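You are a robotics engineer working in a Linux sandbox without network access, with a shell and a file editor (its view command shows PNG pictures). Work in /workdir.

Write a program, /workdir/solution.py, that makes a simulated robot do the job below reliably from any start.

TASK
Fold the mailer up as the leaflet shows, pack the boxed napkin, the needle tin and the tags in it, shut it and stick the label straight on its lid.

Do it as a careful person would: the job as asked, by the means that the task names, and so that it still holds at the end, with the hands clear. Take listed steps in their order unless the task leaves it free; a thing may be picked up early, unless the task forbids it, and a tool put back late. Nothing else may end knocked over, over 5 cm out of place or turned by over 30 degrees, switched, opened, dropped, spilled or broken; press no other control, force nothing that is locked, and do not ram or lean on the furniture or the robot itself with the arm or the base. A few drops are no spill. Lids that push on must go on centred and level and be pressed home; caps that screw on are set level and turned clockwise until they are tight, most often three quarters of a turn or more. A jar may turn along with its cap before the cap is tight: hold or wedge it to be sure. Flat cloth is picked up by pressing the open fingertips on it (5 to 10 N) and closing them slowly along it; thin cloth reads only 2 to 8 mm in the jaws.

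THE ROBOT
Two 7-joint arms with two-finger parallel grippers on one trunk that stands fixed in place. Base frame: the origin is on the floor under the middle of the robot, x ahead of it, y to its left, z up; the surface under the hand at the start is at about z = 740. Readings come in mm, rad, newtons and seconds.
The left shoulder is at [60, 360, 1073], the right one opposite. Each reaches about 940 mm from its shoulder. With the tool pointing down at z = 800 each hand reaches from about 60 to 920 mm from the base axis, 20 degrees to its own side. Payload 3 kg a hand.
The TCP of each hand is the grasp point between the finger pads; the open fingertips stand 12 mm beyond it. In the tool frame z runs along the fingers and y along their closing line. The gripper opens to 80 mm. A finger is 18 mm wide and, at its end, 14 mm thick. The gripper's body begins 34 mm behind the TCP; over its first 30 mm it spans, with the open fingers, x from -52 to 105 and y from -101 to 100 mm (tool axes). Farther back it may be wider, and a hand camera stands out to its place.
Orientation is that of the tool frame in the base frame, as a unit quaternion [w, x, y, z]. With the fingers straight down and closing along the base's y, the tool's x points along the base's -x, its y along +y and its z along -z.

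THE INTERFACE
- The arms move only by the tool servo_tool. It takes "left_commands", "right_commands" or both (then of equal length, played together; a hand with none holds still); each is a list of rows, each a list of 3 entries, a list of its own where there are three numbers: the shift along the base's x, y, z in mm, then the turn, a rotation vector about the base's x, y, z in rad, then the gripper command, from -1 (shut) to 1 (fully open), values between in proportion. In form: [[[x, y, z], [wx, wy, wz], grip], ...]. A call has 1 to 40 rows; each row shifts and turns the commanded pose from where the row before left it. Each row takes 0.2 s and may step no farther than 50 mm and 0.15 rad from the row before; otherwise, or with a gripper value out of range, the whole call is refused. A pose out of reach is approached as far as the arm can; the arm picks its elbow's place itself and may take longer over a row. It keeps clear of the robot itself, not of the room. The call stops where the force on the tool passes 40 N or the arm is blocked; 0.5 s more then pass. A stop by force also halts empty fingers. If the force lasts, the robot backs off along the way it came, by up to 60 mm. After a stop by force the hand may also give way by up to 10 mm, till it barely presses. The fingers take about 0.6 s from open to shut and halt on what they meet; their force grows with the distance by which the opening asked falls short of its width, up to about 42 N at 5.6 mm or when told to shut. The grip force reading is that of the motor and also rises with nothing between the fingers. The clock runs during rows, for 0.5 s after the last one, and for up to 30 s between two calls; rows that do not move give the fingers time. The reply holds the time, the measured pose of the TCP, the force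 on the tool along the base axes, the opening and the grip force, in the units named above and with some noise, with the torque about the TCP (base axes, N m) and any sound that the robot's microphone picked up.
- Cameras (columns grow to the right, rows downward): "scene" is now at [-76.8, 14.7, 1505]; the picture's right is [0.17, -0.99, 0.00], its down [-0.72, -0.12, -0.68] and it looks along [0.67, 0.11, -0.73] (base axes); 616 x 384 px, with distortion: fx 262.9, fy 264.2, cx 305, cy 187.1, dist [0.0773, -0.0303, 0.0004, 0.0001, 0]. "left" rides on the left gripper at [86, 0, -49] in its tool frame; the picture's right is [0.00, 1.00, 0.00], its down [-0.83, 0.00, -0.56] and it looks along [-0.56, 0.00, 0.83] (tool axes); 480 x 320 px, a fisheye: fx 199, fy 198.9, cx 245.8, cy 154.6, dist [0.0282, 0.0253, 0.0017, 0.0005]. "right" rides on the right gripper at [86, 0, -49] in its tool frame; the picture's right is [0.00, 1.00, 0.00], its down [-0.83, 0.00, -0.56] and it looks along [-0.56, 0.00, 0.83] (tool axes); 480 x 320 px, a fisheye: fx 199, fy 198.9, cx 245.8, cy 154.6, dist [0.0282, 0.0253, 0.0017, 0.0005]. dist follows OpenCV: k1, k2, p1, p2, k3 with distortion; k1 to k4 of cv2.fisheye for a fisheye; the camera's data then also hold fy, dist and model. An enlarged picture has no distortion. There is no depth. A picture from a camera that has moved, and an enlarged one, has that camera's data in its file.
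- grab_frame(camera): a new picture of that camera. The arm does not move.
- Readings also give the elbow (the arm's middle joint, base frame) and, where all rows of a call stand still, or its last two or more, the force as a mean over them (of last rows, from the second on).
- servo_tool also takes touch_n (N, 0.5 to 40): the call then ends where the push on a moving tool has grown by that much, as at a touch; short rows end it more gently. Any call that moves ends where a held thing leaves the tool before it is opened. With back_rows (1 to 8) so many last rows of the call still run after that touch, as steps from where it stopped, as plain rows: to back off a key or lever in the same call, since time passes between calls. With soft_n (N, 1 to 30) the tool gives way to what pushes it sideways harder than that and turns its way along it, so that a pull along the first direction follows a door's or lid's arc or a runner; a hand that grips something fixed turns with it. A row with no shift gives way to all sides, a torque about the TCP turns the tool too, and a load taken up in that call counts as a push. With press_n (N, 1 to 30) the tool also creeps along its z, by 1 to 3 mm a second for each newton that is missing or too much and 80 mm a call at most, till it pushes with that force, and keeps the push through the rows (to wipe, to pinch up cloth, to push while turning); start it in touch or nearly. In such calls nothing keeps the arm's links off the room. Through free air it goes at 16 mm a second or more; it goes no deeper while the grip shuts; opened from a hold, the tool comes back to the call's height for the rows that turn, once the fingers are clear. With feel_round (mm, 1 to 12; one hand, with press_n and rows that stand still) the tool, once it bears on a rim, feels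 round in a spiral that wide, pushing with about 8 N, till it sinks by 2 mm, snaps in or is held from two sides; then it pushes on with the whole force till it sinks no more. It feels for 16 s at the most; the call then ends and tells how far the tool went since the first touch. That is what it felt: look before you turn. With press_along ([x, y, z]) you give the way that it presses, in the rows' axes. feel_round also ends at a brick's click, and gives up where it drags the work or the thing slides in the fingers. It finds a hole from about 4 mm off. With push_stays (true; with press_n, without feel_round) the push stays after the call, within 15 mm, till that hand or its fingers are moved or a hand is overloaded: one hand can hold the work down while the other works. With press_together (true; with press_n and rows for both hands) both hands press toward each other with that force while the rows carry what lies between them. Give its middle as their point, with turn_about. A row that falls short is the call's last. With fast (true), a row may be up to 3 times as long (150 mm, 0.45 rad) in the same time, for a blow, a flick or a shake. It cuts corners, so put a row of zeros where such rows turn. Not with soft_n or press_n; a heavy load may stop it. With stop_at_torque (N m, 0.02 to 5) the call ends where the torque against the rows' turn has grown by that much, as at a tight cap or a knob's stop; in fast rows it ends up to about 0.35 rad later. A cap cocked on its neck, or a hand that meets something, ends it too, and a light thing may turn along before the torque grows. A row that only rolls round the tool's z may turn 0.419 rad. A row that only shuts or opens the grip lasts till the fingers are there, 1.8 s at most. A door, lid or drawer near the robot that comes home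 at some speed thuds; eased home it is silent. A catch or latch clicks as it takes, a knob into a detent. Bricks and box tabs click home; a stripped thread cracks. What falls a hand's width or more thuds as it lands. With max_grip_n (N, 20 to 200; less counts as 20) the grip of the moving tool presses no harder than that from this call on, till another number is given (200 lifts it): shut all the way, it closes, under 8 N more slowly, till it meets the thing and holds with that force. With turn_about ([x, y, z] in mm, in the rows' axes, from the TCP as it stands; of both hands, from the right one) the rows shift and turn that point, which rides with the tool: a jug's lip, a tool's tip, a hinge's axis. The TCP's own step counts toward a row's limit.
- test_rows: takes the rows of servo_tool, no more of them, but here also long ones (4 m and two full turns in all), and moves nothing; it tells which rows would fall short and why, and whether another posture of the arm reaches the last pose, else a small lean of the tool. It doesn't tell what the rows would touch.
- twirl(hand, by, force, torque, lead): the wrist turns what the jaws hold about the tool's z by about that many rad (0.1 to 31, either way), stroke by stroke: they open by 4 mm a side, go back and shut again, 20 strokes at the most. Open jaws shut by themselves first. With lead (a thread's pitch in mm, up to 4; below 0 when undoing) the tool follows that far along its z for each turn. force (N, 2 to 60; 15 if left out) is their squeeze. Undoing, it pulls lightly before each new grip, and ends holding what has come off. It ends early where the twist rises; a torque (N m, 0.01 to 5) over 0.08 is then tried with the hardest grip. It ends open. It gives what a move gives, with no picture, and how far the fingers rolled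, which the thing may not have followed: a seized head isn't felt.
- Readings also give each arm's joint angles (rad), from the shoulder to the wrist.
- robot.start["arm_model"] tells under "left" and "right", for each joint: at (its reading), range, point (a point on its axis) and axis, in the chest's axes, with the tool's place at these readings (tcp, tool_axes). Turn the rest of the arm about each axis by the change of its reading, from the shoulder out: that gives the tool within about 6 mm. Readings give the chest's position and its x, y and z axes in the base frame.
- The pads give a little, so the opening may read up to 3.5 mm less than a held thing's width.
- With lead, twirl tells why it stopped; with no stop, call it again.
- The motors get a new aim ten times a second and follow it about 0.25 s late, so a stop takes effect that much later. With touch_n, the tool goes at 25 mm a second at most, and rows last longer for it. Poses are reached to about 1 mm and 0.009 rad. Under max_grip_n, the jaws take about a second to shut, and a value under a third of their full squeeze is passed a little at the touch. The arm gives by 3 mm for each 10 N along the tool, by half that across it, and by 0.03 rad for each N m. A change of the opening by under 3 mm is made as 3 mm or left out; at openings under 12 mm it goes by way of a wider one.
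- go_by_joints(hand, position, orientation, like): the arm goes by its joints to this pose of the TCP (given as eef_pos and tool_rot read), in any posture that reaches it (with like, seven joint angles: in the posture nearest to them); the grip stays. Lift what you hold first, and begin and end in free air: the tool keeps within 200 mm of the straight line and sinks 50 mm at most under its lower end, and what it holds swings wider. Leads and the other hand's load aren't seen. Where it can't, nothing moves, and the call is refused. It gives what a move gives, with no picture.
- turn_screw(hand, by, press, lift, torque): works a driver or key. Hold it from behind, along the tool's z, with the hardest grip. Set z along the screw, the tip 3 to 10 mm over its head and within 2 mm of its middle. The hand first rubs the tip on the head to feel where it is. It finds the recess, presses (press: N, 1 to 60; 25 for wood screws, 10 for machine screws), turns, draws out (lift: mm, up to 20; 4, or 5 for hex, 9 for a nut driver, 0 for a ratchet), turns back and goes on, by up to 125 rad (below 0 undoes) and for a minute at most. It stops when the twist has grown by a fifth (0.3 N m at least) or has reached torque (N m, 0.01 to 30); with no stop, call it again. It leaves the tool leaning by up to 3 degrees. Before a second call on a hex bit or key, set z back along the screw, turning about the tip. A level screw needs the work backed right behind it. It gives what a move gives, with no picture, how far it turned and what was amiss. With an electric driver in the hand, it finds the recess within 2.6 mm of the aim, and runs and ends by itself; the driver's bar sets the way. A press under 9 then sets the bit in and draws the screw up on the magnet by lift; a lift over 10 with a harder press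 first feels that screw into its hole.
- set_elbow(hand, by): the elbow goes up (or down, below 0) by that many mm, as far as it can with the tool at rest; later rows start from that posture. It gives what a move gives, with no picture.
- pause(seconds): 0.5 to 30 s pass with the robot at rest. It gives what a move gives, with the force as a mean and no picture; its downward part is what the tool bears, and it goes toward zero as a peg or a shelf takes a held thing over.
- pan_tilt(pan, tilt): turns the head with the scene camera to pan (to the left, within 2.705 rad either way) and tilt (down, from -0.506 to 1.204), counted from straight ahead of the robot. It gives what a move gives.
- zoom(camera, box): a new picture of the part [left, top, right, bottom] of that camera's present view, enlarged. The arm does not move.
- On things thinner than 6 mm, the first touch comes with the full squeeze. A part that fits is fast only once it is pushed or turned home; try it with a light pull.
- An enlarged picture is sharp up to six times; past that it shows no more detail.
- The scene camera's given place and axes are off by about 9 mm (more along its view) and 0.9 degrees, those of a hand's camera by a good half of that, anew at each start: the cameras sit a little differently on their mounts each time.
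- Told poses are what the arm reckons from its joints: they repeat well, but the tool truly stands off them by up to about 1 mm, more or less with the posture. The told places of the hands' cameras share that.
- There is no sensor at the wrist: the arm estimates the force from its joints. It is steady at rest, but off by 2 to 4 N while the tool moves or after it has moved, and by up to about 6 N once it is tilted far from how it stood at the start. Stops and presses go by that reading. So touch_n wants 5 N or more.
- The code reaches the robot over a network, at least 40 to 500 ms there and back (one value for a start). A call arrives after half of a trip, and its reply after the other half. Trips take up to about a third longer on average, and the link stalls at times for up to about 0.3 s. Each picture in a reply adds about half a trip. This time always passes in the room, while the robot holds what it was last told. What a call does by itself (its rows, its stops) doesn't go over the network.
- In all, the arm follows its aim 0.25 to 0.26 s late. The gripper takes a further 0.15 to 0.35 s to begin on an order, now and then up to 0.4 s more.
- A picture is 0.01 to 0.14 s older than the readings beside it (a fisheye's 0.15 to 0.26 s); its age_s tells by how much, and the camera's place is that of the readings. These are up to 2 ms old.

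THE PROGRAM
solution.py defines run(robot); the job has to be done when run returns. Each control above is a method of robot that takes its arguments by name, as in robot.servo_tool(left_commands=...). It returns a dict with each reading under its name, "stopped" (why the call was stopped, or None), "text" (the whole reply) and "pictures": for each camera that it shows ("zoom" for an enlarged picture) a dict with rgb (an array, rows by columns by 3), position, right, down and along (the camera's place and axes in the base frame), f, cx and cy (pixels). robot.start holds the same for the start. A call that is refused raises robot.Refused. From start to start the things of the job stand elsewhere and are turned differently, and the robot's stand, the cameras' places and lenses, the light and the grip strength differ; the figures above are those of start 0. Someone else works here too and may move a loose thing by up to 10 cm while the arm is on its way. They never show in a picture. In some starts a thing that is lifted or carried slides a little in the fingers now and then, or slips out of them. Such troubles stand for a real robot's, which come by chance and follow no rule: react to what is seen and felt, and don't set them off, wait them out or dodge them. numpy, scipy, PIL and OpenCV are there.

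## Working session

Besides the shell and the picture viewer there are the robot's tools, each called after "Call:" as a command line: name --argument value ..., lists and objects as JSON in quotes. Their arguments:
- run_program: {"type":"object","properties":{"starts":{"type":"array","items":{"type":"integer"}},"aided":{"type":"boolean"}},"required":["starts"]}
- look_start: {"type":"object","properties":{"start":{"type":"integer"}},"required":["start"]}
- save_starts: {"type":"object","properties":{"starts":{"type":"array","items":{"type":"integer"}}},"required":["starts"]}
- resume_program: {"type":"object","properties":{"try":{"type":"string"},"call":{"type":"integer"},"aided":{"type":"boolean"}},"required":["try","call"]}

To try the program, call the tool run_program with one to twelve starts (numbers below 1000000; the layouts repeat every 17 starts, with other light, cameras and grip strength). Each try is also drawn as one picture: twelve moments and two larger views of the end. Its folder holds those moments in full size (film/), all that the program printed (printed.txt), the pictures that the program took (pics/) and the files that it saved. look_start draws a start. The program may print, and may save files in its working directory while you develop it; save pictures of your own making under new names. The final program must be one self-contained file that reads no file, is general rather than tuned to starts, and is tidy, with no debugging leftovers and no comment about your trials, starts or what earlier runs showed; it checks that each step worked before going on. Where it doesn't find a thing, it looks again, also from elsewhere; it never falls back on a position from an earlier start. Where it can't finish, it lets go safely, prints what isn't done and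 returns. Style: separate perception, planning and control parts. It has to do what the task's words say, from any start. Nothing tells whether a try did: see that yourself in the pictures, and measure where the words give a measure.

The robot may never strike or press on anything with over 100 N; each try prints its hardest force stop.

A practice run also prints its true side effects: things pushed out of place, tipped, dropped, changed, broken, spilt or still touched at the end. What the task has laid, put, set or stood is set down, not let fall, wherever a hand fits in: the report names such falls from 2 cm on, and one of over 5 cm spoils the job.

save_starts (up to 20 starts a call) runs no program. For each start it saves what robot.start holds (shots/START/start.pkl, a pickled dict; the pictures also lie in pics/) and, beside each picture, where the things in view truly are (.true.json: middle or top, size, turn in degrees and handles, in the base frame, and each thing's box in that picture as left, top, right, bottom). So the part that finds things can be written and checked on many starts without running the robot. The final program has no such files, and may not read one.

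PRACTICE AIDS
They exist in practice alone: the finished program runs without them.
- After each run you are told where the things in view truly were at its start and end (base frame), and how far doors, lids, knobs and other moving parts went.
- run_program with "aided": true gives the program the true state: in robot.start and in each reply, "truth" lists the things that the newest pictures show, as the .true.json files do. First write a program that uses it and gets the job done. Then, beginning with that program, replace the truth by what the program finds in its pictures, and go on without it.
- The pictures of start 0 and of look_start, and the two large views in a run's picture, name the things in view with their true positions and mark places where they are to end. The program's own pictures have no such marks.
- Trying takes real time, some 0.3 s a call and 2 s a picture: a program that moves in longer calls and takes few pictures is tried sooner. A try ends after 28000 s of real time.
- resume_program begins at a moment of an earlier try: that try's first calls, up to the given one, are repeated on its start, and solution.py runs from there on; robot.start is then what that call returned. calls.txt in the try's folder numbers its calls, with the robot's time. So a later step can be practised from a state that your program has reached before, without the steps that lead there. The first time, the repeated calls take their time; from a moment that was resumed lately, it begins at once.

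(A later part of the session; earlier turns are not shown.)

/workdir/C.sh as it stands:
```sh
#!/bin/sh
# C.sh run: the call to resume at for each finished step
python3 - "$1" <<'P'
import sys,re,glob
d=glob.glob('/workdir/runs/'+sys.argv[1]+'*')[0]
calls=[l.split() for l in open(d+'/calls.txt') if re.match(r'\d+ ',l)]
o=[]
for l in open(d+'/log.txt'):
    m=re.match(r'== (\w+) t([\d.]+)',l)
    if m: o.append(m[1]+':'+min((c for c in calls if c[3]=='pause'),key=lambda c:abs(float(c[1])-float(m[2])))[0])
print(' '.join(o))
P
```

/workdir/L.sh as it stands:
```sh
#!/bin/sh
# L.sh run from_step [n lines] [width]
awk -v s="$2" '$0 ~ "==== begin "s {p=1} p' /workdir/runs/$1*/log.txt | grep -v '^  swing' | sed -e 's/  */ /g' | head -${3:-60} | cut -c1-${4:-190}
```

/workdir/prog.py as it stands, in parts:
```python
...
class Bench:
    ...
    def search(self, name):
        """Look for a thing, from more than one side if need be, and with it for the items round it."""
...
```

```bash
cd /workdir; cat > S.sh <<'E'
#!/bin/sh
# S.sh run: troubles and the last step of each start
for d in /workdir/runs/$1*; do echo "--- $(basename $d)"; grep -E "^==== begin|TROUBLE|^FAILED|^end" $d/log.txt | awk '/^==== begin/{s=$3;next} {print s": "$0}' | sed -e 's/  */ /g' -e "s/'perform:[0-9]*', //" -e "s/, 'go:[0-9]*'//" | cut -c1-${2:-200}; done
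E
chmod +x S.sh; ./S.sh 106
```

```text
--- 106_start18
lay_label: TROUBLE ('go_by_joints was refused: it found no way there; nothing moved',) ['lay_label:2292', '_line_up:2271', '_swing:2246', 'swing:1487', 'call:1365'] F89.8 B90.4 L90 T89 lo90 lt82 li97 
press_label: end r3056 F89.2 B91.2 L92 T88 lo90 lt82 li98 lfe90 lbe90 lw90 ro90 rt88 ri91 rfe90 rbe90 rw93 napkin(5,5,11)y0.0 le tin(1,5,27)y0.0 tags(1,3,43)y0.0 label(22,7,66)y0.0t3
--- 106_start20
lay_label: TROUBLE ('go_by_joints was refused: it found no way there; nothing moved',) ['lay_label:2292', '_line_up:2271', '_swing:2246', 'swing:1487', 'call:1365'] F89.8 B90.5 L90 T89 lo90 lt91 li88 
press_label: end r3080 F89.2 B91.1 L92 T88 lo90 lt91 li88 lfe90 lbe90 lw90 ro90 rt89 ri90 rfe89 rbe90 rw89 napkin(4,3,11)y1.0 le tin(1,5,27)y1.0 tags(2,2,43)y0.0 label(21,5,66)y1.0t3
--- 106_start21
tags: TROUBLE ('the tags is not in the fingers',) ['tags:2209', '_stow:2194', '_set_in:2165', '_check_hold:2128'] F89.1 B88.9 L-86 T66 lo90 lt82 li97 lfe90 lbe89 lw86 ro90 rt90 ri89 rfe89 rbe89 rw91
press_label: end r2978 F89.2 B91.2 L92 T88 lo90 lt82 li98 lfe90 lbe90 lw89 ro90 rt90 ri90 rfe90 rbe90 rw91 napkin(3,2,11)y-2.0 le tin(0,1,27)y1.0 tags(2,-1,43)y0.0 label(21,-2,66)y-1.0t3
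--- 106_start25
lay_label: TROUBLE ('the fingers lost their hold',) ['lay_label:2291', '_take_label:2260'] F90.0 B90.0 L91 T89 lo90 lt86 li93 lfe90 lbe89 lw89 ro90 rt91 ri89 rfe89 rbe89 rw92
lay_label: TROUBLE ('the label cannot be found',) ['lay_label:2291', '_take_label:2250', 'find_label:1681'] F90.0 B90.0 L91 T89 lo90 lt86 li93 lfe90 lbe89 lw89 ro90 rt91 ri89 rfe89 rbe89 rw92
lay_label: TROUBLE ('the label cannot be found',) ['lay_label:2291', '_take_label:2250', 'find_label:1681'] F90.0 B90.0 L91 T89 lo90 lt86 li93 lfe90 lbe89 lw89 ro90 rt91 ri89 rfe89 rbe89 rw92
lay_label: TROUBLE ('the label cannot be found',) ['lay_label:2291', '_take_label:2250', 'find_label:1681'] F90.0 B90.0 L91 T89 lo90 lt86 li93 lfe90 lbe89 lw89 ro90 rt91 ri89 rfe89 rbe89 rw92
lay_label: FAILED lay_label
lay_label: end r2825 F90.0 B90.0 L91 T89 lo90 lt86 li93 lfe90 lbe89 lw89 ro90 rt91 ri89 rfe89 rbe89 rw92 napkin(1,0,11)y-1.0 le tin(0,-2,27)y1.0 tags(2,-3,43)y0.0
--- 106_start26
lid: TROUBLE ('the lid has not stayed shut',) ['lid:2236'] F89.9 B89.4 L-11 T77 lo90 lt79 li100 lfe90 lbe90 lw90 ro90 rt89 ri91 rfe89 rbe89 rw85
lid: TROUBLE ('the lid has not stayed shut',) ['lid:2236'] F90.0 B89.4 L7 T82 lo90 lt79 li100 lfe90 lbe90 lw90 ro90 rt88 ri91 rfe89 rbe89 rw85
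lid: TROUBLE ('a move was stopped: stopped in row 2 (left hand): the force on the tool passed its limit at 43 N (the readings are from after the stop); the commanded pose is now the measured one',) ['
lid: TROUBLE ('the fingers missed the card',) ['lid:2221', 'bring:1799', 'take_hold:1790', 'pinch:1750'] F90.9 B89.2 L71 T71 lo90 lt78 li101 lfe90 lbe90 lw90 ro90 rt87 ri92 rfe90 rbe89 rw89
lid: FAILED lid
lid: end r3363 F90.7 B89.2 L30 T75 lo90 lt78 li101 lfe90 lbe90 lw90 ro90 rt87 ri92 rfe90 rbe89 rw89 napkin(4,58,11)y-1.0 le tin(2,90,25)y0.0t17 tags(0,88,43)y0.0t17
--- 106_start31
lay_label: TROUBLE ('the fingers lost their hold',) ['lay_label:2291', '_take_label:2260'] F89.9 B90.5 L90 T89 lo90 lt91 li89 lfe89 lbe90 lw91 ro90 rt90 ri89 rfe89 rbe90 rw90
lay_label: TROUBLE ('go_by_joints was refused: it found no way there; nothing moved',) ['find_label:1680', 'search:1672', 'look_out:1655', 'hover:1568', 'swing:1487', 'call:1365'] F89.9 B90.5 L90 T89 
lay_label: TROUBLE ('go_by_joints was refused: it found no way there; nothing moved',) ['lay_label:2291', '_take_label:2252', 'hover:1568', 'swing:1487', 'call:1365'] F89.9 B90.5 L90 T89 lo90 lt91 li8
lay_label: TROUBLE ('go_by_joints was refused: it found no way there; nothing moved',) ['lay_label:2291', '_take_label:2252', 'hover:1568', 'swing:1496', 'swing:1487', 'call:1365'] F89.9 B90.5 L90 T89
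lay_label: TROUBLE ('go_by_joints was refused: it found no way there; nothing moved',) ['_take_label:2252', 'hover:1568', 'swing:1496', 'swing:1496', 'swing:1487', 'call:1365'] F89.9 B90.5 L90 T89 lo9
lay_label: TROUBLE ('go_by_joints was refused: it found no way there; nothing moved',) ['hover:1568', 'swing:1496', 'swing:1496', 'swing:1496', 'swing:1487', 'call:1365'] F89.9 B90.5 L90 T89 lo90 lt91
lay_label: TROUBLE ('go_by_joints was refused: it found no way there; nothing moved',) ['lay_label:2291', '_take_label:2252', 'hover:1568', 'swing:1487', 'call:1365'] F89.9 B90.5 L90 T89 lo90 lt91 li8
lay_label: TROUBLE ('go_by_joints was refused: it found no way there; nothing moved',) ['lay_label:2291', '_take_label:2252', 'hover:1568', 'swing:1496', 'swing:1487', 'call:1365'] F89.9 B90.5 L90 T89
lay_label: TROUBLE ('go_by_joints was refused: it found no way there; nothing moved',) ['_take_label:2252', 'hover:1568', 'swing:1496', 'swing:1496', 'swing:1487', 'call:1365'] F89.9 B90.5 L90 T89 lo9
lay_label: TROUBLE ('go_by_joints was refused: it found no way there; nothing moved',) ['hover:1568', 'swing:1496', 'swing:1496', 'swing:1496', 'swing:1487', 'call:1365'] F89.9 B90.5 L90 T89 lo90 lt91
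lay_label: TROUBLE ('go_by_joints was refused: it found no way there; nothing moved',) ['lay_label:2291', '_take_label:2252', 'hover:1568', 'swing:1487', 'call:1365'] F89.9 B90.5 L90 T89 lo90 lt91 li8
lay_label: TROUBLE ('go_by_joints was refused: it found no way there; nothing moved',) ['lay_label:2291', '_take_label:2252', 'hover:1568', 'swing:1496', 'swing:1487', 'call:1365'] F89.9 B90.5 L90 T89
lay_label: TROUBLE ('go_by_joints was refused: it found no way there; nothing moved',) ['_take_label:2252', 'hover:1568', 'swing:1496', 'swing:1496', 'swing:1487', 'call:1365'] F89.9 B90.5 L90 T89 lo9
lay_label: TROUBLE ('go_by_joints was refused: it found no way there; nothing moved',) ['hover:1568', 'swing:1496', 'swing:1496', 'swing:1496', 'swing:1487', 'call:1365'] F89.9 B90.5 L90 T89 lo90 lt91
lay_label: FAILED lay_label
lay_label: end r2978 F89.9 B90.5 L90 T89 lo90 lt91 li89 lfe89 lbe90 lw91 ro90 rt90 ri89 rfe89 rbe90 rw90 napkin(-1,1,11)y0.0 le tin(1,2,27)y0.0 tags(1,2,43)y1.0
```

```bash
cd /workdir && sed -n 2256,2262p solution.py; for s in 25 31 20; do ./L.sh 106_start$s lay_label 40 150 | grep -A7 -E "_take_label:2257" | cut -c1-130; done; ./L.sh 106_start26 lid 48 170; ./C.sh 106_start26; ./C.sh 106_start25;  ./C.sh 106_start31
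```

```text
        self._swing(grip.taking())
        motion.go({"right": grip.taking()[:2]}, step=20)
        motion.go({"right": grip.taking()[2]}, step=5)
        motion.go({"right": [grip.at_feeder(0, 6, width) for width in (30, 24, 18, 12, 6, 0, 0, 0, 0)]})
        motion.go({"right": grip.at_feeder(4, 25)}, step=3)
        bench.pick()
        motion.go({"right": [grip.at_feeder(10, 50), grip.at_feeder(10, 70)]}, step=5)
 _take_label:2257 t1334 r at(-5,-61,82) lag(0,0,0) F(0,0,0) w36 | L91 rw92 napkin(1,0,11)y-1.0 le tin(0,-2,27)y1.0 tags(2,-3,43)y0
 _take_label:2258 t1336 r at(-5,-27,81) lag(0,-1,0) F(-1,-1,0) w36 | L91 T89 rw92 napkin(1,0,11)y-1.0 le tin(0,-2,27)y1.0 tags(2,-
 _take_label:2259 t1344 r at(-5,-27,85) lag(0,0,2) F(0,-1,4) w7 | L91 rw92 napkin(1,0,11)y-1.0 le tin(0,-2,27)y1.0 tags(2,-3,43)y0
 ! _take_label:2260 ['stopped in row 4 (right hand): the held thing left the tool; the commanded pose is now the measured one']
 STOP _take_label:2260 stopped in row 4 (right hand): the held thing left the tool; the comma
 TROUBLE ('the fingers lost their hold',) ['perform:2372', 'lay_label:2291', '_take_label:2260', 'go:1449'] F90.0 B90.0 L91 T89 lo
 _take_label:2260 t1346 r at(-5,-25,92) lag(0,0,0) F(0,1,0) w0 | L91 rw92 napkin(1,0,11)y-1.0 le tin(0,-2,27)y1.0 tags(2,-3,43)y0.
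 withdraw:1759 t1346 l at(726,73,280) lag(0,0,0) F(-2,1,-1) w0 r at(-5,-25,92) lag(0,0,0) F(0,0,0) w0 | L91 rw92 napkin(1,0,11)y-1
 _take_label:2257 t1324 r at(-6,-62,83) lag(1,0,0) F(-1,0,-1) w36 | L90 rw90 napkin(-1,1,11)y0.0 le tin(1,2,27)y0.0 tags(1,2,43)y1
 _take_label:2258 t1326 r at(-6,-27,81) lag(0,0,0) F(0,0,-1) w36 | L90 rw90 napkin(-1,1,11)y0.0 le tin(1,2,27)y0.0 tags(1,2,43)y1.
 _take_label:2259 t1339 r at(-6,-29,87) lag(0,-2,3) F(-1,-3,3) w7 | L90 rw90 napkin(-1,1,11)y0.0 le tin(1,2,27)y0.0 tags(1,2,43)y1
 ! _take_label:2260 ['stopped in row 4 (right hand): the held thing left the tool; the commanded pose is now the measured one']
 STOP _take_label:2260 stopped in row 4 (right hand): the held thing left the tool; the comma
 TROUBLE ('the fingers lost their hold',) ['perform:2372', 'lay_label:2291', '_take_label:2260', 'go:1449'] F89.9 B90.5 L90 T89 lo
 _take_label:2260 t1340 r at(-6,-26,94) lag(0,0,0) F(-1,2,3) w0 | L90 rw90 napkin(-1,1,11)y0.0 le tin(1,2,27)y0.0 tags(1,2,43)y1.0
 withdraw:1759 t1341 l at(-93,692,280) lag(0,0,0) F(-1,0,1) w0 r at(-6,-26,94) lag(0,0,0) F(-1,1,2) w0 | L90 rw90 napkin(-1,1,11)y
 _take_label:2257 t1382 r at(-5,-61,81) lag(0,0,-1) F(3,-4,0) w36 | L90 lw90 napkin(2,0,11)y0.0 le tin(0,3,27)y0.0 tags(1,-1,43)y-
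 _take_label:2258 t1384 r at(-6,-26,81) lag(-1,1,0) F(3,-5,-2) w36 | L90 lw90 napkin(2,0,11)y0.0 le tin(0,3,27)y0.0 tags(1,-1,43)y
 _take_label:2259 t1392 r at(-5,-25,88) lag(0,1,4) F(4,-1,10) w3 | L90 lw90 napkin(2,0,11)y0.0 le tin(0,3,27)y0.0 tags(1,-1,43)y-1
 _take_label:2260 t1394 r at(-5,-22,102) lag(0,0,0) F(2,-4,-2) w0 | L90 lw90 napkin(2,0,11)y0.0 le tin(0,3,27)y0.0 tags(1,-1,43)y-
 _take_label:2262 t1397 r at(-5,-16,148) lag(0,0,0) F(4,-4,-2) w0 | L90 lw90 napkin(2,0,11)y0.0 le tin(0,3,27)y0.0 tags(1,-1,43)y-
 _take_label:2263 t1398 r at(-5,-16,207) lag(0,0,0) F(3,-5,-2) w0 | L90 lw90 napkin(2,0,11)y0.0 le tin(0,3,27)y0.0 tags(1,-1,43)y-
 _line_up:2270 t1399 r at(508,-39,228) lag(0,0,1) F(1,6,-1) w0 | L90 lw90 napkin(2,0,11)y0.0 le tin(0,3,27)y0.0 tags(1,-1,43)y-1.0
 TROUBLE ('go_by_joints was refused: it found no way there; nothing moved',) ['perform:2372', 'lay_label:2292', '_line_up:2271', '
==== begin lid
 hover:1570 t1427 l at(0,210,175) lag(0,0,0) F(2,3,0) w0 r at(90,0,188) lag(0,0,0) F(5,-2,1) w66 | L-88 T66 lw90 rw84 napkin(0,0,11)y0.0 le tin(-6,2,27)y1.0 tags(-6,1,43)
 SEE see:1635 2 (589,201,-70) sup 249 mis 0.02 err[-3.3 0.3] yaw0.2 rw90/84 lw88/90 T71/66 L-89/-88
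 approach:1578 t1431 l at(-1,210,143) lag(-1,0,0) F(1,0,-2) w0 r at(90,-1,102) lag(-1,-1,0) F(4,-2,2) w66 | L-88 T66 rw84 napkin(0,0,11)y0.0 le tin(-6,2,27)y1.0 tags(-6,1
 SEE see:1635 2 (588,199,-70) sup 158 mis 0.23 err[-5. 1.8] yaw-0.3 rw92/84 T72/66 L-89/-88
 SEE see:1638 3 (587,200,-70) sup 342 mis 0.10 err[-3.2 2.5] yaw-0.1 rw88/84 T81/66 L-84/-88
 approach:1580 t1436 l at(0,210,118) lag(0,1,0) F(1,0,-1) w0 r at(90,0,78) lag(0,0,0) F(4,-3,1) w66 | L-88 T66 rw84 napkin(0,1,11)y0.0 le tin(-6,3,27)y1.0 tags(-6,2,43)y0
 bear_down:1740 t1437 r at(90,0,70) lag(0,0,0) F(4,-3,0) w66 | L-88 T66 rw84 napkin(0,1,11)y0.0 le tin(-6,3,27)y1.0 tags(-6,2,43)y0.0
 bear_down:1742 t1439 r at(91,-1,64) lag(0,0,3) F(3,-2,5) w66 | L-88 T66 rw84 napkin(0,1,11)y0.0 le tin(-6,3,27)y1.0 tags(-6,2,43)y0.0
 bear_down:1745 t1441 r at(92,-2,64) lag(0,2,8) F(3,-2,14) w66 | L-88 T66 rw84 napkin(0,1,11)y0.0 le tin(-6,3,27)y1.0 tags(-6,2,43)y0.0
 lid:2224 t1445 l at(0,164,109) lag(0,1,1) F(-1,4,0) w0 | L-90 T94 lw90 rw84 napkin(0,1,11)y0.0 le tin(-6,3,27)y1.0 tags(-6,2,43)y0.0
 lid:2225 t1455 l at(-1,-58,108) lag(-1,1,6) F(-3,-1,9) w0 | L27 T94 lw90 rw84 napkin(0,1,11)y0.0 le tin(-6,3,27)y1.0 tags(-6,2,43)y0.0
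 lid:2226 t1459 l at(-1,-1,212) lag(-1,0,1) F(1,3,1) w0 | L-14 T68 rw85 napkin(0,1,11)y0.0 le tin(-6,3,27)y1.0 tags(-6,2,43)y0.0
 lid:2227 t1474 l at(-1,-68,71) lag(-1,1,2) F(-1,1,1) w0 | rw85 napkin(0,1,11)y0.0 le tin(-6,3,27)y1.0 tags(-6,2,43)y0.0
 lid:2228 t1478 l at(-1,-79,26) lag(-1,0,1) F(0,0,0) w0 | rw85 napkin(0,1,11)y0.0 le tin(-6,3,27)y1.0 tags(-6,2,43)y0.0
 lid:2229 t1480 l at(0,-78,19) lag(0,1,3) F(-2,0,4) w0 | rw85 napkin(0,1,11)y0.0 le tin(-6,3,27)y1.0 tags(-6,2,43)y0.0
 lid:2231 t1487 l at(0,-79,36) lag(-1,1,0) F(-1,3,0) w0 | rw85 napkin(0,1,11)y0.0 le tin(-6,3,27)y1.0 tags(-6,2,43)y0.0
 lid:2232 t1490 l at(0,-79,111) lag(0,0,1) F(1,1,-2) w0 | L-11 rw85 napkin(0,1,11)y0.0 le tin(-6,3,27)y1.0 tags(-6,2,43)y0.0
 hover:1557 t1492 l at(0,-78,175) lag(0,1,0) F(-1,2,0) w0 r at(93,-4,187) lag(0,-1,-1) F(4,-2,0) w66 | L-11 T77 lw90 rw85 napkin(0,1,11)y1.0 le tin(-6,3,27)y2.0 tags(-6,2
 hover:1563 t1494 l at(-75,-51,175) lag(0,1,0) F(2,0,-1) w0 r at(168,-31,188) lag(0,0,0) F(5,-3,2) w66 | L-11 T77 lw90 rw85 napkin(0,1,11)y1.0 le tin(-6,3,27)y2.0 tags(-6
 hover:1570 t1501 l at(-190,0,175) lag(0,0,0) F(1,2,-1) w0 | L-11 T77 lw90 napkin(0,1,11)y1.0 le tin(-6,3,27)y2.0 tags(-6,2,43)y1.0
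 LIKE lid:2235 lid [10] true -11 {'90': -297, '65': -868, '40': -641, '10': 0, '-88': -2974}
 TROUBLE ('the lid has not stayed shut',) ['perform:2372', 'lid:2236'] F89.9 B89.4 L-11 T77 lo90 lt79 li100 lfe90 lbe90 lw90 ro90 rt89 ri91 rfe89 rbe89 rw85
 withdraw:1759 t1504 l at(-191,0,175) lag(0,0,0) F(1,2,-1) w0 r at(448,-320,280) lag(0,0,0) F(3,-3,-2) w66 | L-11 T77 lw90 napkin(0,1,11)y1.0 le tin(-6,3,27)y2.0 tags(-6,
 hover:1570 t1510 l at(-90,30,260) lag(0,0,0) F(0,1,-2) w0 | L-11 T77 lw90 rw85 napkin(0,1,11)y1.0 le tin(-6,3,27)y2.0 tags(-6,2,43)y1.0
 SEE reassess:1715 2 (589,203,-69) sup 179 mis 0.38 err[-1.3 -2. ] yaw-1.5 
 LIKE reassess:1717 lid [10] true -11 {'90': -5171, '65': -6635, '40': -6120, '10': 0, '-30': -1192, '-88': -5332}
 SEE reassess:1715 2 (586,202,-71) sup 194 mis 0.31 err[-1.2 1.6] yaw-0.1 
 LIKE reassess:1717 lid [-30] true -11 {'90': -5462, '65': -6558, '40': -6164, '10': -62, '-30': 0, '-88': -4248}
 hover:1570 t1521 l at(1,210,175) lag(1,0,0) F(-1,3,0) w0 r at(91,0,188) lag(0,0,0) F(5,-3,0) w66 | L-11 T77 lw90 rw85 napkin(2,3,11)y1.0 le tin(-3,4,27)y2.0 tags(-4,3,43
 SEE see:1635 2 (586,200,-70) sup 208 mis 0.14 err[-3.1 2.1] yaw-1.1 rw78/85 lw86/90 T82/77 L-11/-11
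 approach:1578 t1525 l at(0,210,143) lag(-1,0,0) F(3,0,-1) w0 r at(90,0,103) lag(0,0,1) F(5,-4,2) w66 | L-11 T77 rw85 napkin(0,3,11)y1.0 le tin(-5,5,27)y2.0 tags(-6,3,43)
 SEE see:1635 2 (587,199,-70) sup 153 mis 0.07 err[-4.6 2.2] yaw-1.2 rw89/85 T67/77 L-8/-11
 approach:1580 t1529 l at(0,209,118) lag(0,0,1) F(1,3,0) w0 r at(90,0,78) lag(0,0,1) F(5,-4,1) w66 | L-11 T77 rw85 napkin(0,3,11)y1.0 le tin(-6,5,27)y2.0 tags(-6,3,43)y1.
 bear_down:1740 t1530 r at(90,0,70) lag(0,0,0) F(5,-3,1) w66 | L-11 T77 rw85 napkin(0,3,11)y1.0 le tin(-6,5,27)y2.0 tags(-6,3,43)y1.0
 bear_down:1742 t1532 r at(92,-1,64) lag(0,1,2) F(6,-2,4) w66 | L-11 T77 rw85 napkin(0,3,11)y0.0 le tin(-6,5,27)y1.0 tags(-6,3,43)y0.0
 bear_down:1745 t1534 r at(92,-1,63) lag(0,3,8) F(5,-1,15) w66 | L-11 T77 rw85 napkin(0,3,11)y1.0 le tin(-6,5,27)y2.0 tags(-6,3,43)y1.0
 lid:2224 t1538 l at(0,163,108) lag(-1,0,0) F(2,1,-2) w0 | L-4 T77 rw85 napkin(0,3,11)y1.0 le tin(-6,5,27)y2.0 tags(-6,3,43)y1.0
 lid:2225 t1548 l at(0,-59,109) lag(0,0,7) F(-1,-3,12) w0 | L29 T89 lw90 rw85 napkin(0,3,11)y1.0 le tin(-6,5,27)y1.0 tags(-6,4,43)y1.0
 lid:2226 t1552 l at(0,-1,212) lag(-1,0,1) F(1,2,0) w0 | L-12 T80 rw85 napkin(0,3,11)y1.0 le tin(-6,5,27)y1.0 tags(-6,4,43)y1.0
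 lid:2227 t1566 l at(0,-69,70) lag(0,0,1) F(2,2,0) w0 | T129 rw85 napkin(-4,17,11)y0.0 le tin(-10,20,27)y0.0 tags(-10,18,43)y-1.0
 lid:2228 t1571 l at(0,-79,25) lag(0,0,0) F(1,1,1) w0 | rw85 napkin(-5,34,11)y0.0 le tin(-9,36,27)y0.0 tags(-11,35,43)y-1.0
 lid:2229 t1574 l at(0,-79,18) lag(0,0,2) F(0,2,3) w0 | rw85 napkin(-5,34,11)y0.0 le tin(-9,36,27)y0.0 tags(-11,35,43)y-1.0
 lid:2231 t1580 l at(0,-79,36) lag(0,0,0) F(0,2,-2) w0 | L7 rw85 napkin(-5,34,11)y0.0 le tin(-9,36,27)y0.0 tags(-11,35,43)y-1.0
 lid:2232 t1582 l at(1,-80,111) lag(1,0,0) F(0,3,-1) w0 | L7 T82 rw85 napkin(-5,34,11)y0.0 le tin(-9,36,27)y0.0 tags(-11,35,43)y-1.0
 hover:1557 t1584 l at(0,-80,175) lag(0,0,0) F(-1,-1,-1) w0 r at(93,-4,187) lag(0,0,-1) F(5,-5,-1) w66 | L7 T82 lw90 rw85 napkin(-5,34,11)y0.0 le tin(-9,36,27)y0.0 tags(-
 hover:1563 t1586 l at(-75,-53,175) lag(0,-1,0) F(1,2,-2) w0 r at(167,-32,188) lag(0,0,0) F(4,-2,2) w66 | L7 T82 lw90 rw85 napkin(-5,34,11)y0.0 le tin(-9,36,27)y0.0 tags(
 hover:1570 t1593 l at(-190,0,176) lag(0,0,0) F(-1,1,0) w0 | L7 T82 lw90 napkin(-5,34,11)y0.0 le tin(-9,36,27)y0.0 tags(-11,35,43)y-1.0
survey:32 left_inner_wall:90 right_inner_wall:129 wings:203 tuck_flap:259 front_and_back:336 right_ears:379 left_ears:421 left_side:496 right_side:564 place_box:585 napkin:637 needle_tin:696 tags:744
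survey:32 left_inner_wall:90 right_inner_wall:128 wings:202 tuck_flap:256 front_and_back:338 right_ears:381 left_ears:423 left_side:498 right_side:550 place_box:570 napkin:620 needle_tin:651 tags:683 lid:722
survey:32 left_inner_wall:90 right_inner_wall:128 wings:201 tuck_flap:254 front_and_back:330 right_ears:374 left_ears:416 left_side:505 right_side:570 place_box:590 napkin:657 needle_tin:687 tags:734 lid:787
```

```bash
cd /workdir && for s in 106_start25 106_start20 106_start31 106_start18 106_start21; do echo $s; ./L.sh $s lid 22 150 | grep -E "lid:22[23][0-9]|SEE|bear_down:1745" | sed 's/napkin.*//' | head -10; done; grep -n "" solution.py | sed -n 2221,2236p
```

```text
106_start25
 SEE see:1635 2 (544,200,-72) sup 288 mis 0.02 err[-0.7 1.3] yaw-0.6 rw96/92 lw92/88 T71/66 L-87/-86
 SEE see:1635 2 (544,199,-72) sup 164 mis 0.21 err[-2. 1.6] yaw-1.0 rw101/92 T75/66 L-87/-86
 SEE see:1638 3 (543,199,-72) sup 340 mis 0.11 err[-1.1 2.5] yaw-0.8 rw101/92 T67/66 L-87/-86
 bear_down:1745 t1253 r at(92,-1,65) lag(0,3,9) F(1,1,13) w66 | L-86 T66 rw92 
 lid:2224 t1257 l at(0,163,109) lag(0,0,1) F(2,1,3) w0 | L-88 T94 lw88 rw92 
 lid:2225 t1267 l at(-1,-60,103) lag(-1,-1,2) F(1,-2,2) w0 | L62 T76 lw88 rw92 
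 lid:2226 t1271 l at(0,-2,212) lag(0,-1,1) F(-1,-2,1) w0 | L9 T68 rw92 
 lid:2227 t1285 l at(1,-69,69) lag(1,-1,1) F(1,-3,3) w0 | L62 T105 lw88 rw92 
 lid:2228 t1290 l at(0,-79,25) lag(0,0,0) F(1,0,1) w0 | L87 T92 rw92 
 lid:2229 t1292 l at(0,-79,19) lag(0,0,2) F(-2,0,3) w0 | L91 T89 rw92 
106_start20
 SEE see:1635 2 (545,203,-76) sup 290 mis 0.03 err[ 0. -1.2] yaw0.2 rw89/85 lw91/90 T72/66 L-89/-87
 SEE see:1635 2 (545,202,-76) sup 150 mis 0.27 err[-1.6 -1.1] yaw0.1 rw76/85 T72/66 L-79/-87
 SEE see:1638 3 (544,202,-76) sup 305 mis 0.10 err[-0.9 0.4] yaw-0.3 rw89/85 T67/66 L-89/-87
 bear_down:1745 t1297 r at(92,-1,65) lag(-1,2,8) F(0,5,14) w66 | L-87 T66 rw85 
 lid:2224 t1301 l at(1,164,109) lag(1,1,1) F(-2,1,1) w0 | L-89 T93 lw90 rw85 
 lid:2225 t1311 l at(1,-60,102) lag(1,-1,1) F(-1,-2,2) w0 | L62 T82 lw90 rw88 
 lid:2226 t1314 l at(1,-2,212) lag(1,0,0) F(-1,0,-1) w0 | L9 T68 rw88 
 lid:2227 t1329 l at(2,-68,70) lag(2,0,1) F(1,0,0) w0 | L66 T104 lw90 rw89 
 lid:2228 t1333 l at(1,-79,26) lag(1,0,1) F(0,-1,2) w0 | L87 T93 rw89 
 lid:2229 t1336 l at(2,-79,19) lag(2,0,3) F(0,-1,8) w0 | L90 T89 rw89 
106_start31
 SEE see:1635 1 (556,196,-69) sup 130 mis 0.10 err[ 0.7 -2.8] yaw0.3 
 SEE see:1635 1 (557,196,-69) sup 108 mis 0.10 err[ 0.9 -3.1] yaw0.4 
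 SEE see:1635 2 (548,191,-70) sup 244 mis 0.03 err[-0.7 -0.1] yaw0.4 rw93/90 lw95/91 T68/66 L-87/-86
 SEE see:1635 2 (549,191,-70) sup 165 mis 0.10 err[-1.7 -1. ] yaw0.4 rw93/90 T72/66 L-87/-86
 bear_down:1745 t1245 r at(93,-1,64) lag(0,2,8) F(0,0,11) w66 | L-86 T66 rw90 
 lid:2224 t1249 l at(1,164,109) lag(1,0,1) F(-2,1,2) w0 | L-87 T92 lw91 rw90 
 lid:2225 t1259 l at(0,-59,103) lag(0,0,1) F(1,-3,4) w0 | L63 T80 lw91 rw90 
106_start18
 SEE see:1635 2 (485,199,-85) sup 247 mis 0.03 err[-0.4 1.8] yaw-0.0 rw97/93 lw84/90 T65/66 L-87/-86
 SEE see:1635 2 (486,199,-85) sup 192 mis 0.13 err[-1.3 1. ] yaw0.2 rw104/93 T120/66 L-88/-86
 bear_down:1745 t1232 r at(93,0,65) lag(0,2,8) F(0,2,17) w66 | L-86 T66 rw93 
 lid:2224 t1236 l at(0,163,110) lag(0,0,2) F(1,1,2) w0 | L-87 T94 lw90 rw93 
 lid:2225 t1246 l at(1,-59,103) lag(1,0,1) F(1,-2,3) w0 | L63 T77 lw90 rw93 
 lid:2226 t1250 l at(0,-2,212) lag(0,-1,0) F(1,-1,1) w0 | L9 T68 rw93 
 lid:2227 t1264 l at(0,-69,69) lag(0,-1,1) F(1,-2,2) w0 | L64 T105 lw90 rw93 
 lid:2228 t1268 l at(0,-80,25) lag(0,0,0) F(1,0,3) w0 | L87 T92 rw93 
 lid:2229 t1271 l at(0,-79,19) lag(0,0,3) F(0,-2,10) w0 | L90 T89 rw93 
 lid:2231 t1277 l at(-1,-79,36) lag(-1,0,0) F(2,-1,-1) w0 | L90 T89 rw93 
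106_start21
 SEE see:1635 2 (478,184,-94) sup 232 mis 0.17 err[-1.9 -2. ] yaw0.2 rw96/91 lw83/86 T66/66 L-88/-86
 SEE see:1635 2 (476,182,-94) sup 178 mis 0.13 err[-3.7 -0.4] yaw-0.2 rw101/91 T118/66 L-87/-86
 bear_down:1745 t1314 r at(93,0,63) lag(0,2,7) F(-1,-2,16) w66 | L-86 T66 rw91 
 lid:2224 t1318 l at(0,164,109) lag(0,1,1) F(-1,2,1) w0 | L-88 T92 lw86 rw91 
 lid:2225 t1328 l at(0,-59,103) lag(0,1,1) F(-2,0,2) w0 | L62 T83 lw88 rw91 
 lid:2226 t1332 l at(0,-1,212) lag(0,1,0) F(-1,0,-1) w0 | L9 T68 rw91 
 lid:2227 t1346 l at(0,-68,70) lag(0,0,1) F(0,1,0) w0 | L64 T104 lw88 rw91 
 lid:2228 t1351 l at(0,-79,25) lag(0,0,0) F(-1,2,2) w0 | L88 T92 rw91 
 lid:2229 t1354 l at(0,-78,19) lag(0,1,3) F(-3,1,9) w0 | L91 T89 rw91 
 lid:2231 t1360 l at(0,-79,36) lag(0,1,0) F(0,1,-1) w0 | L91 T89 rw91 
2221:        bench.bring(box_task(bench.planner.label_grip()))
2222:        bench.approach({"left": LID_LIFTING[0], "right": WALL_HOLD}, 10)
2223:        bench.bear_down("right", WALL_HOLD)
2224:        motion.go({"left": LID_LIFTING}, step=4)
2225:        motion.go({"left": LID_FOLDING}, step=9)
2226:        motion.go({"left": LID_RETURN}, step=12)
2227:        motion.go({"left": LID_TUCKING}, step=3)
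2228:        motion.go({"left": [on_lid(112), on_lid(72)]}, step=3)
2229:        motion.go({"left": on_lid(63)}, step=1)
2230:        motion.pause(3)
2231:        motion.go({"left": on_lid(83)}, step=2)
2232:        motion.rise(["left"], 110, step=10)
2233:        bench.folds.update({"lid": 90, "left wing": 90, "right wing": 90})
2234:        bench.hover({"left": touching((-190, 0, TRAVEL_HEIGHT), tool(-90))})
2235:        if bench.likeliest(bench.eyes.views("left"), stages("lid", 90, 65, 40, 10, -88)):
2236:            raise Trouble("the lid has not stayed shut")
```

```bash
cd /workdir && awk '/==== begin lay_label/{p=1} p' runs/106_start31/log.txt | sed -e 's/  */ /g' -e 's/napkin.*//' | cut -c1-150 | sed -n 8,36p; ls runs/106_start26/film | head -20
```

```text
 swing hover:1568 r t1314 (738,-62,927) [ 0.5 0.8 -0.1 1.3 0. 1.1 0.4]
 hover:1570 t1316 r at(0,0,175) lag(0,-1,0) F(-2,-1,-1) w36 | L90 rw90 
 FIND still_there:1689 label (739,-61,19) score 0.76 err[-0.2 -0.9] yaw-0.5 z81 0.0s
 _take_label:2255 t1318 r at(0,-1,219) lag(0,-1,-1) F(-1,0,-1) w36 | L90 rw90 
 swing _swing:2246 r t1322 (748,-134,953) [-0.5 0.7 0.9 1.8 2. 0.2 1.3]
 _take_label:2257 t1324 r at(-6,-62,83) lag(1,0,0) F(-1,0,-1) w36 | L90 rw90 
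 _take_label:2258 t1326 r at(-6,-27,81) lag(0,0,0) F(0,0,-1) w36 | L90 rw90 
 _take_label:2259 t1339 r at(-6,-29,87) lag(0,-2,3) F(-1,-3,3) w7 | L90 rw90 
 ! _take_label:2260 ['stopped in row 4 (right hand): the held thing left the tool; the commanded pose is now the measured one']
 STOP _take_label:2260 stopped in row 4 (right hand): the held thing left the tool; the comma
 TROUBLE ('the fingers lost their hold',) ['perform:2372', 'lay_label:2291', '_take_label:2260', 'go:1449'] F89.9 B90.5 L90 T89 lo90 lt91 li89 lfe89 l
 _take_label:2260 t1340 r at(-6,-26,94) lag(0,0,0) F(-1,2,3) w0 | L90 rw90 
 withdraw:1759 t1341 l at(-93,692,280) lag(0,0,0) F(-1,0,1) w0 r at(-6,-26,94) lag(0,0,0) F(-1,1,2) w0 | L90 rw90 
 let_go:1753 t1342 r at(-6,-26,93) lag(0,0,0) F(-1,1,2) w0 | L90 rw90 
 let_go:1754 t1343 r at(-43,-45,110) lag(0,-1,-2) F(0,1,-1) w0 | L90 rw90 
 withdraw:1765 t1346 r at(-43,-46,241) lag(0,-1,-2) F(1,1,-2) w0 | rw90 
 TROUBLE ('go_by_joints was refused: it found no way there; nothing moved',) ['find_label:1680', 'search:1672', 'look_out:1655', 'hover:1568', 'swing:
 swing hover:1568 r t1350 (639,-52,1015) [-0. 0.3 0.4 2. 1. 0.7 1. ]
 swing hover:1568 r t1352 (679,-61,1002) [ 0.5 0.5 -0.1 1.6 0. 1.1 0.4]
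 hover:1570 t1353 r at(679,-61,250) lag(1,0,0) F(-1,0,-1) w80 | L90 rw90 
 FIND _spot:1661 label (732,-75,4) score 0.01 err[-29.3 56.1] yaw-3.9 z226 0.0s
 FIND _spot:1662 label (836,32,108) score 0.41 err[ -6.8 146.8] yaw71.5 z226 0.0s
 FIND _spot:1663 label (836,32,108) score 0.41 err[ -6.8 146.8] yaw71.5 z226 0.0s
 swing hover:1568 r t1357 (667,-32,1002) [ 0.7 0.5 -0.2 1.6 0.1 1.1 1.5]
 hover:1570 t1358 r at(668,-32,249) lag(0,0,-1) F(-2,-2,-1) w80 | L90 rw90 
 FIND _spot:1661 label (725,-43,19) score 0.01 err[-7.3 18.7] yaw-79.0 z226 0.0s
 FIND _spot:1662 label (881,-178,41) score 0.51 err[-29. 223.6] yaw79.0 z226 0.0s
 FIND _spot:1663 label (881,-178,41) score 0.51 err[-29. 223.6] yaw79.0 z226 0.0s
 TROUBLE ('go_by_joints was refused: it found no way there; nothing moved',) ['perform:2372', 'lay_label:2291', '_take_label:2252', 'hover:1568', 'swi
00_0s.png
01_40s.png
02_92s.png
03_152s.png
04_240s.png
05_371s.png
06_606s.png
07_747s.png
08_929s.png
09_1146s.png
10_1423s.png
11_1668s.png
```

```bash
cd /workdir && for s in 26 20 25 31 18 21; do echo start $s; python3 - $s <<'E'
import re,sys
last={}
for l in open(f'/workdir/runs/106_start{sys.argv[1]}/log.txt'):
    if '|' not in l: continue
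    tag=l.split()[0]; t=l.split()[1]
    for w in ('rw','lw'):
        m=re.search(r'\b'+w+r'(\d+)',l.split('|')[1])
        if m and 600<int(t[1:])<1400:
            v=int(m[1])
            if abs(v-last.get(w,0))>=2: print(f'{tag}@{t} {w}{v}',end='; '); last[w]=v
print()
E
done
```

```text
start 26
front_and_back:1925@t604 lw90; confirm:1701@t636 rw103; _ears:1959@t689 rw87; confirm:1701@t1116 rw84; 
start 20
front_and_back:1932@t602 lw90; confirm:1701@t608 rw103; _ears:1958@t653 rw90; let_go:1754@t1037 rw85; lid:2225@t1311 rw88; 
start 25
front_and_back:1932@t601 lw90; confirm:1701@t607 rw103; _ears:1958@t651 rw93; _side:2070@t934 lw87; hover:1563@t1304 lw89; 
start 31
_ears:1955@t612 lw90; hover:1570@t651 rw90; _press_tab:2013@t859 rw92; _press_tab:2020@t863 rw90; 
start 18
_ears:1956@t601 rw102; _ears:1959@t614 rw93; _ears:1955@t636 lw90; 
start 21
hover:1570@t604 lw90; _ears:1950@t625 rw103; _ears:1959@t643 rw91; _side:2070@t933 lw86; lid:2225@t1328 lw88; 
```

```bash
cd /workdir && ./L.sh 106_start26 right_side 90 175 | sed -n 1,75p | grep -v SEE | cut -c1-165 | sed -n 8,70p
```

```text
 pinch:1748 t1010 l at(-48,-51,46) lag(0,-1,0) F(0,3,-3) w3 | F90.7 lo90 lt81 li99 lfe90 lbe90 rt3 ri87 rbe88 rw87
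 _side:2058 t1012 l at(-48,-51,46) lag(0,0,3) F(2,-1,8) w3 | F90.9 lo90 lt81 li99 lfe90 lbe90 rt3 ri87 rbe88 rw87
 _raise_wall:1986 t1014 r at(161,22,38) lag(0,0,1) F(4,0,1) w50 | F91.0 lo90 lt81 li99 lfe90 lbe90 rt3 ri87 rbe88
 pinch:1748 t1017 r at(160,21,38) lag(0,-1,1) F(2,-1,1) w3 | F90.9 lo90 lt81 li99 lfe90 lbe90 rt4 ri85 rbe88
 _raise_wall:1988 t1020 r at(149,22,77) lag(0,0,1) F(4,0,-6) w3 | F90.9 lo90 lt81 li99 lfe90 lbe90 ro30 rt4 ri55 rbe88
 _raise_wall:1989 t1024 r at(108,22,106) lag(0,0,1) F(5,-3,0) w3 | F91.0 lo90 lt81 li99 lfe90 lbe90 ro86 ri-26 rbe89
 _raise_wall:1992 t1036 r at(130,21,97) lag(-1,-1,1) F(0,-1,-1) w3 | F90.8 lo90 lt81 li99 lfe90 lbe90 ro54 rt6 ri30 rbe88
 _raise_wall:1993 t1039 r at(131,22,145) lag(0,0,0) F(2,-1,-2) w40 | F90.8 B88.5 lo90 lt81 li99 lfe90 lbe90 rt5 ri14 rw87
 _roll_in:2003 t1041 r at(210,6,99) lag(0,0,1) F(3,-2,1) w62 | F90.8 B88.6 lo90 lt81 li99 lfe90 lbe90 ro48 rt5 ri14
 _roll_in:2004 t1047 r at(77,6,78) lag(0,0,0) F(4,-1,3) w62 | F90.7 lo90 lt81 li99 lfe90 ro90 rt11 ri75 rfe90 rbe90
 _roll_in:2005 t1051 r at(67,6,29) lag(0,0,0) F(3,-2,2) w45 | F90.7 lo90 lt81 li99 lfe90 ro89 rt12 ri126 rfe89 rbe89
 ! _roll_in:2007 ['stopped in row 8 (right hand): the held thing left the tool; the commanded pose is now the measured one']
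 STOP _roll_in:2007 stopped in row 8 (right hand): the held thing left the tool; the comma
 _roll_in:2007 t1059 r at(81,6,30) lag(-1,0,1) F(-1,-1,1) w16 | F91.0 lo90 lt81 li99 lfe90 ro90 rt42 ri128 rfe90 rbe90
 _lock:2042 t1060 l at(-48,-51,46) lag(0,2,3) F(2,6,7) w3 | F91.0 lo90 lt81 li99 lfe90 ro90 rt42 ri127 rfe90 rbe90
 _press_tab:2013 t1062 r at(85,6,29) lag(-1,0,0) F(0,-2,2) w9 | F91.0 lo90 lt81 li99 lfe90 ro90 rt54 ri124 rfe90 rbe90
 _press_tab:2014 t1063 r at(85,6,29) lag(-1,0,-1) F(1,-2,0) w9 | F91.0 lo90 lt81 li99 lfe90 ro90 rt58 ri122 rfe90 rbe90
 _press_tab:2017 t1065 r at(85,6,29) lag(-1,0,-1) F(1,-2,0) w9 | F91.0 lo90 lt81 li99 lfe90 ro90 rt59 ri120 rfe90 rbe90
 _press_tab:2020 t1067 r at(85,6,28) lag(-2,0,4) F(1,-4,8) w9 | F91.0 lo90 lt81 li99 lfe90 ro90 rt60 ri119 rfe90 rbe90
 _press_tab:2020 t1068 r at(85,6,28) lag(-2,0,7) F(3,-6,13) w9 | F90.9 lo90 lt81 li99 lfe90 ro90 rt60 ri119 rfe90 rbe90
 _press_tab:2020 t1070 r at(85,7,26) lag(-2,0,8) F(4,-5,15) w9 | F90.9 lo90 lt80 li99 lfe90 ro90 rt61 ri119 rfe90 rbe90
 _press_tab:2020 t1071 r at(85,7,25) lag(-1,1,10) F(5,-6,18) w9 | F90.8 lo90 lt80 li99 lfe90 ro90 rt61 ri119 rfe90 rbe90
 _press_tab:2020 t1072 r at(85,7,25) lag(-1,1,13) F(8,-9,24) w9 | F90.6 lo90 lt80 li99 lfe90 ro90 rt62 ri117 rfe90 rbe90
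 _press_tab:2020 t1074 r at(85,7,24) lag(-2,1,14) F(8,-10,28) w10 | F90.5 lo90 lt80 li99 lfe90 ro90 rt65 ri115 rfe90 rbe90
 _press_tab:2020 t1075 r at(85,8,24) lag(-2,1,16) F(8,-8,29) w10 | F90.4 lo90 lt80 li99 lfe90 ro90 rt66 ri113 rfe90 rbe90
 _press_tab:2022 t1081 r at(85,7,24) lag(-1,1,0) F(1,0,0) w9 | F90.2 lo90 lt80 li99 lfe90 ro90 rt69 ri111 rfe90 rbe90
 _lock:2042 t1083 l at(-48,-53,46) lag(0,2,3) F(1,5,6) w3 | F90.2 lo90 lt80 li99 lfe90 ro90 rt69 ri111 rfe90 rbe90
 _press_tab:2013 t1085 r at(85,6,29) lag(-1,0,0) F(1,-1,-1) w9 | F90.2 lo90 lt80 li99 lfe90 ro90 rt66 ri114 rfe90 rbe90
 _press_tab:2014 t1087 r at(85,6,29) lag(-1,0,0) F(2,-1,-1) w9 | F90.2 lo90 lt80 li99 lfe90 ro90 rt66 ri114 rfe90 rbe90
 _press_tab:2017 t1088 r at(85,6,29) lag(-1,0,0) F(2,-1,0) w9 | F90.3 lo90 lt80 li99 lfe90 ro90 rt64 ri116 rfe90 rbe90
 _press_tab:2020 t1091 r at(85,6,26) lag(-1,0,2) F(3,-1,2) w9 | F90.3 lo90 lt80 li99 lfe90 ro90 rt63 ri116 rfe90 rbe90
 _press_tab:2020 t1092 r at(85,6,25) lag(-1,0,4) F(4,-2,4) w10 | F90.3 lo90 lt80 li99 lfe90 ro90 rt63 ri116 rfe90 rbe90
 _press_tab:2020 t1094 r at(85,6,25) lag(-1,0,7) F(6,-4,11) w10 | F90.3 lo90 lt80 li99 lfe90 ro90 rt63 ri116 rfe90 rbe90
 _press_tab:2020 t1095 r at(85,6,25) lag(-1,0,9) F(8,-6,16) w10 | F90.2 lo90 lt80 li99 lfe90 ro90 rt64 ri116 rfe90 rbe90
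 _press_tab:2020 t1096 r at(85,7,24) lag(-1,0,12) F(8,-8,21) w10 | F90.2 lo90 lt80 li99 lfe90 ro90 rt67 ri113 rfe90 rbe90
 _press_tab:2020 t1098 r at(85,7,24) lag(-1,1,14) F(8,-6,23) w10 | F90.2 lo90 lt80 li99 lfe90 ro90 rt68 ri112 rfe90 rbe90
 _press_tab:2020 t1099 r at(85,7,23) lag(-1,1,15) F(8,-7,26) w10 | F90.1 lo90 lt80 li99 lfe90 ro90 rt75 ri105 rfe90 rbe90
 ! _press_tab:2020 ['heard: click']
 _press_tab:2020 t1101 r at(85,7,23) lag(-2,1,17) F(10,-8,29) w10 | F90.1 lo90 lt80 li99 lfe90 ro90 rt83 ri98 rfe90 rbe90
 _press_tab:2022 t1107 r at(84,6,24) lag(-1,0,0) F(1,0,-2) w10 | F90.2 lo90 lt80 li99 lfe90 ro90 rt84 ri96 rfe90 rbe90
 _side:2070 t1111 r at(86,6,104) lag(-1,0,0) F(1,1,0) w26 | F90.4 lo90 lt80 li99 lfe90 lbe90 ro90 rt82 ri97 rbe89
 let_go:1753 t1113 l at(-48,-54,46) lag(0,1,3) F(2,3,-1) w40 | F90.4 lo90 lt80 li99 lfe90 lbe90 ro90 rt82 ri97 rbe89
 let_go:1754 t1114 l at(-74,-55,80) lag(0,0,-1) F(2,1,-2) w40 | F90.4 lo90 lt80 li99 lfe90 ro90 rt82 ri97 rfe90 rbe89
 confirm:1701 t1116 l at(-73,-55,180) lag(0,0,-1) F(2,2,0) w40 r at(86,6,174) lag(-1,0,-1) F(4,-1,0) w26 | lo90 lt80 li99 lfe90 ro90 rt82 ri97 rfe90 rbe89 rw84
 LIKE confirm:1704 right outer [89.5] true 90 {'89.5': 0, '51': -5587}
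 LIKE confirm:1704 right outer [89.5] true 90 {'89.5': 0, '0': -4948}
== right_side t1122.0 r2448 (554,207,-89) rw84 
==== begin place_box
 hover:1563 t1123 l at(498,360,180) lag(0,1,0) F(3,-1,-1) w40 r at(562,41,175) lag(0,0,0) F(-2,-3,-1) w26 | rw84
 hover:1570 t1131 r at(673,-175,250) lag(0,0,0) F(0,-4,3) w80 | rw84
 FIND _spot:1661 label (724,-175,77) score 0.67 err[1.4 0.1] yaw-0.9 z81 0.0s
 FIND _spot:1662 label (724,-175,77) score 0.67 err[1.4 0.3] yaw-0.7 z81 0.0s
 FIND _spot:1663 label (724,-175,77) score 0.67 err[1.4 0.3] yaw-0.7 z81 0.0s
 FIND _spot:1661 boxed napkin (817,-197,79) score 0.54 err[ 0.4 -0.4] yaw-0.5 z14 0.0s
 FIND _spot:1662 boxed napkin (817,-198,78) score 0.54 err[ 0.6 -0.1] yaw-0.2 z14 0.1s
 FIND _spot:1663 boxed napkin (817,-198,79) score 0.54 err[ 0.6 -0.1] yaw-0.7 z14 0.0s
 FIND _spot:1661 tags (911,-169,80) score 0.82 err[-0.4 4.8] yaw0.0 z14 0.0s
 FIND _spot:1662 tags (911,-169,80) score 0.82 err[-0.3 4.6] yaw-0.2 z14 0.1s
 FIND _spot:1663 tags (911,-169,80) score 0.82 err[-0.3 4.6] yaw-0.2 z14 0.0s
 FIND _spot:1661 needle tin (883,-262,73) score 0.92 err[ 0.8 -1. ] yaw-1.6 z14 0.0s
 FIND _spot:1662 needle tin (883,-262,73) score 0.92 err[ 0.5 -1.1] yaw-1.7 z14 0.1s
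 FIND _spot:1663 needle tin (883,-262,73) score 0.92 err[ 0.5 -1.1] yaw-1.7 z14 0.0s
 hover:1570 t1139 r at(0,-52,175) lag(0,0,0) F(3,0,0) w24 | 
```

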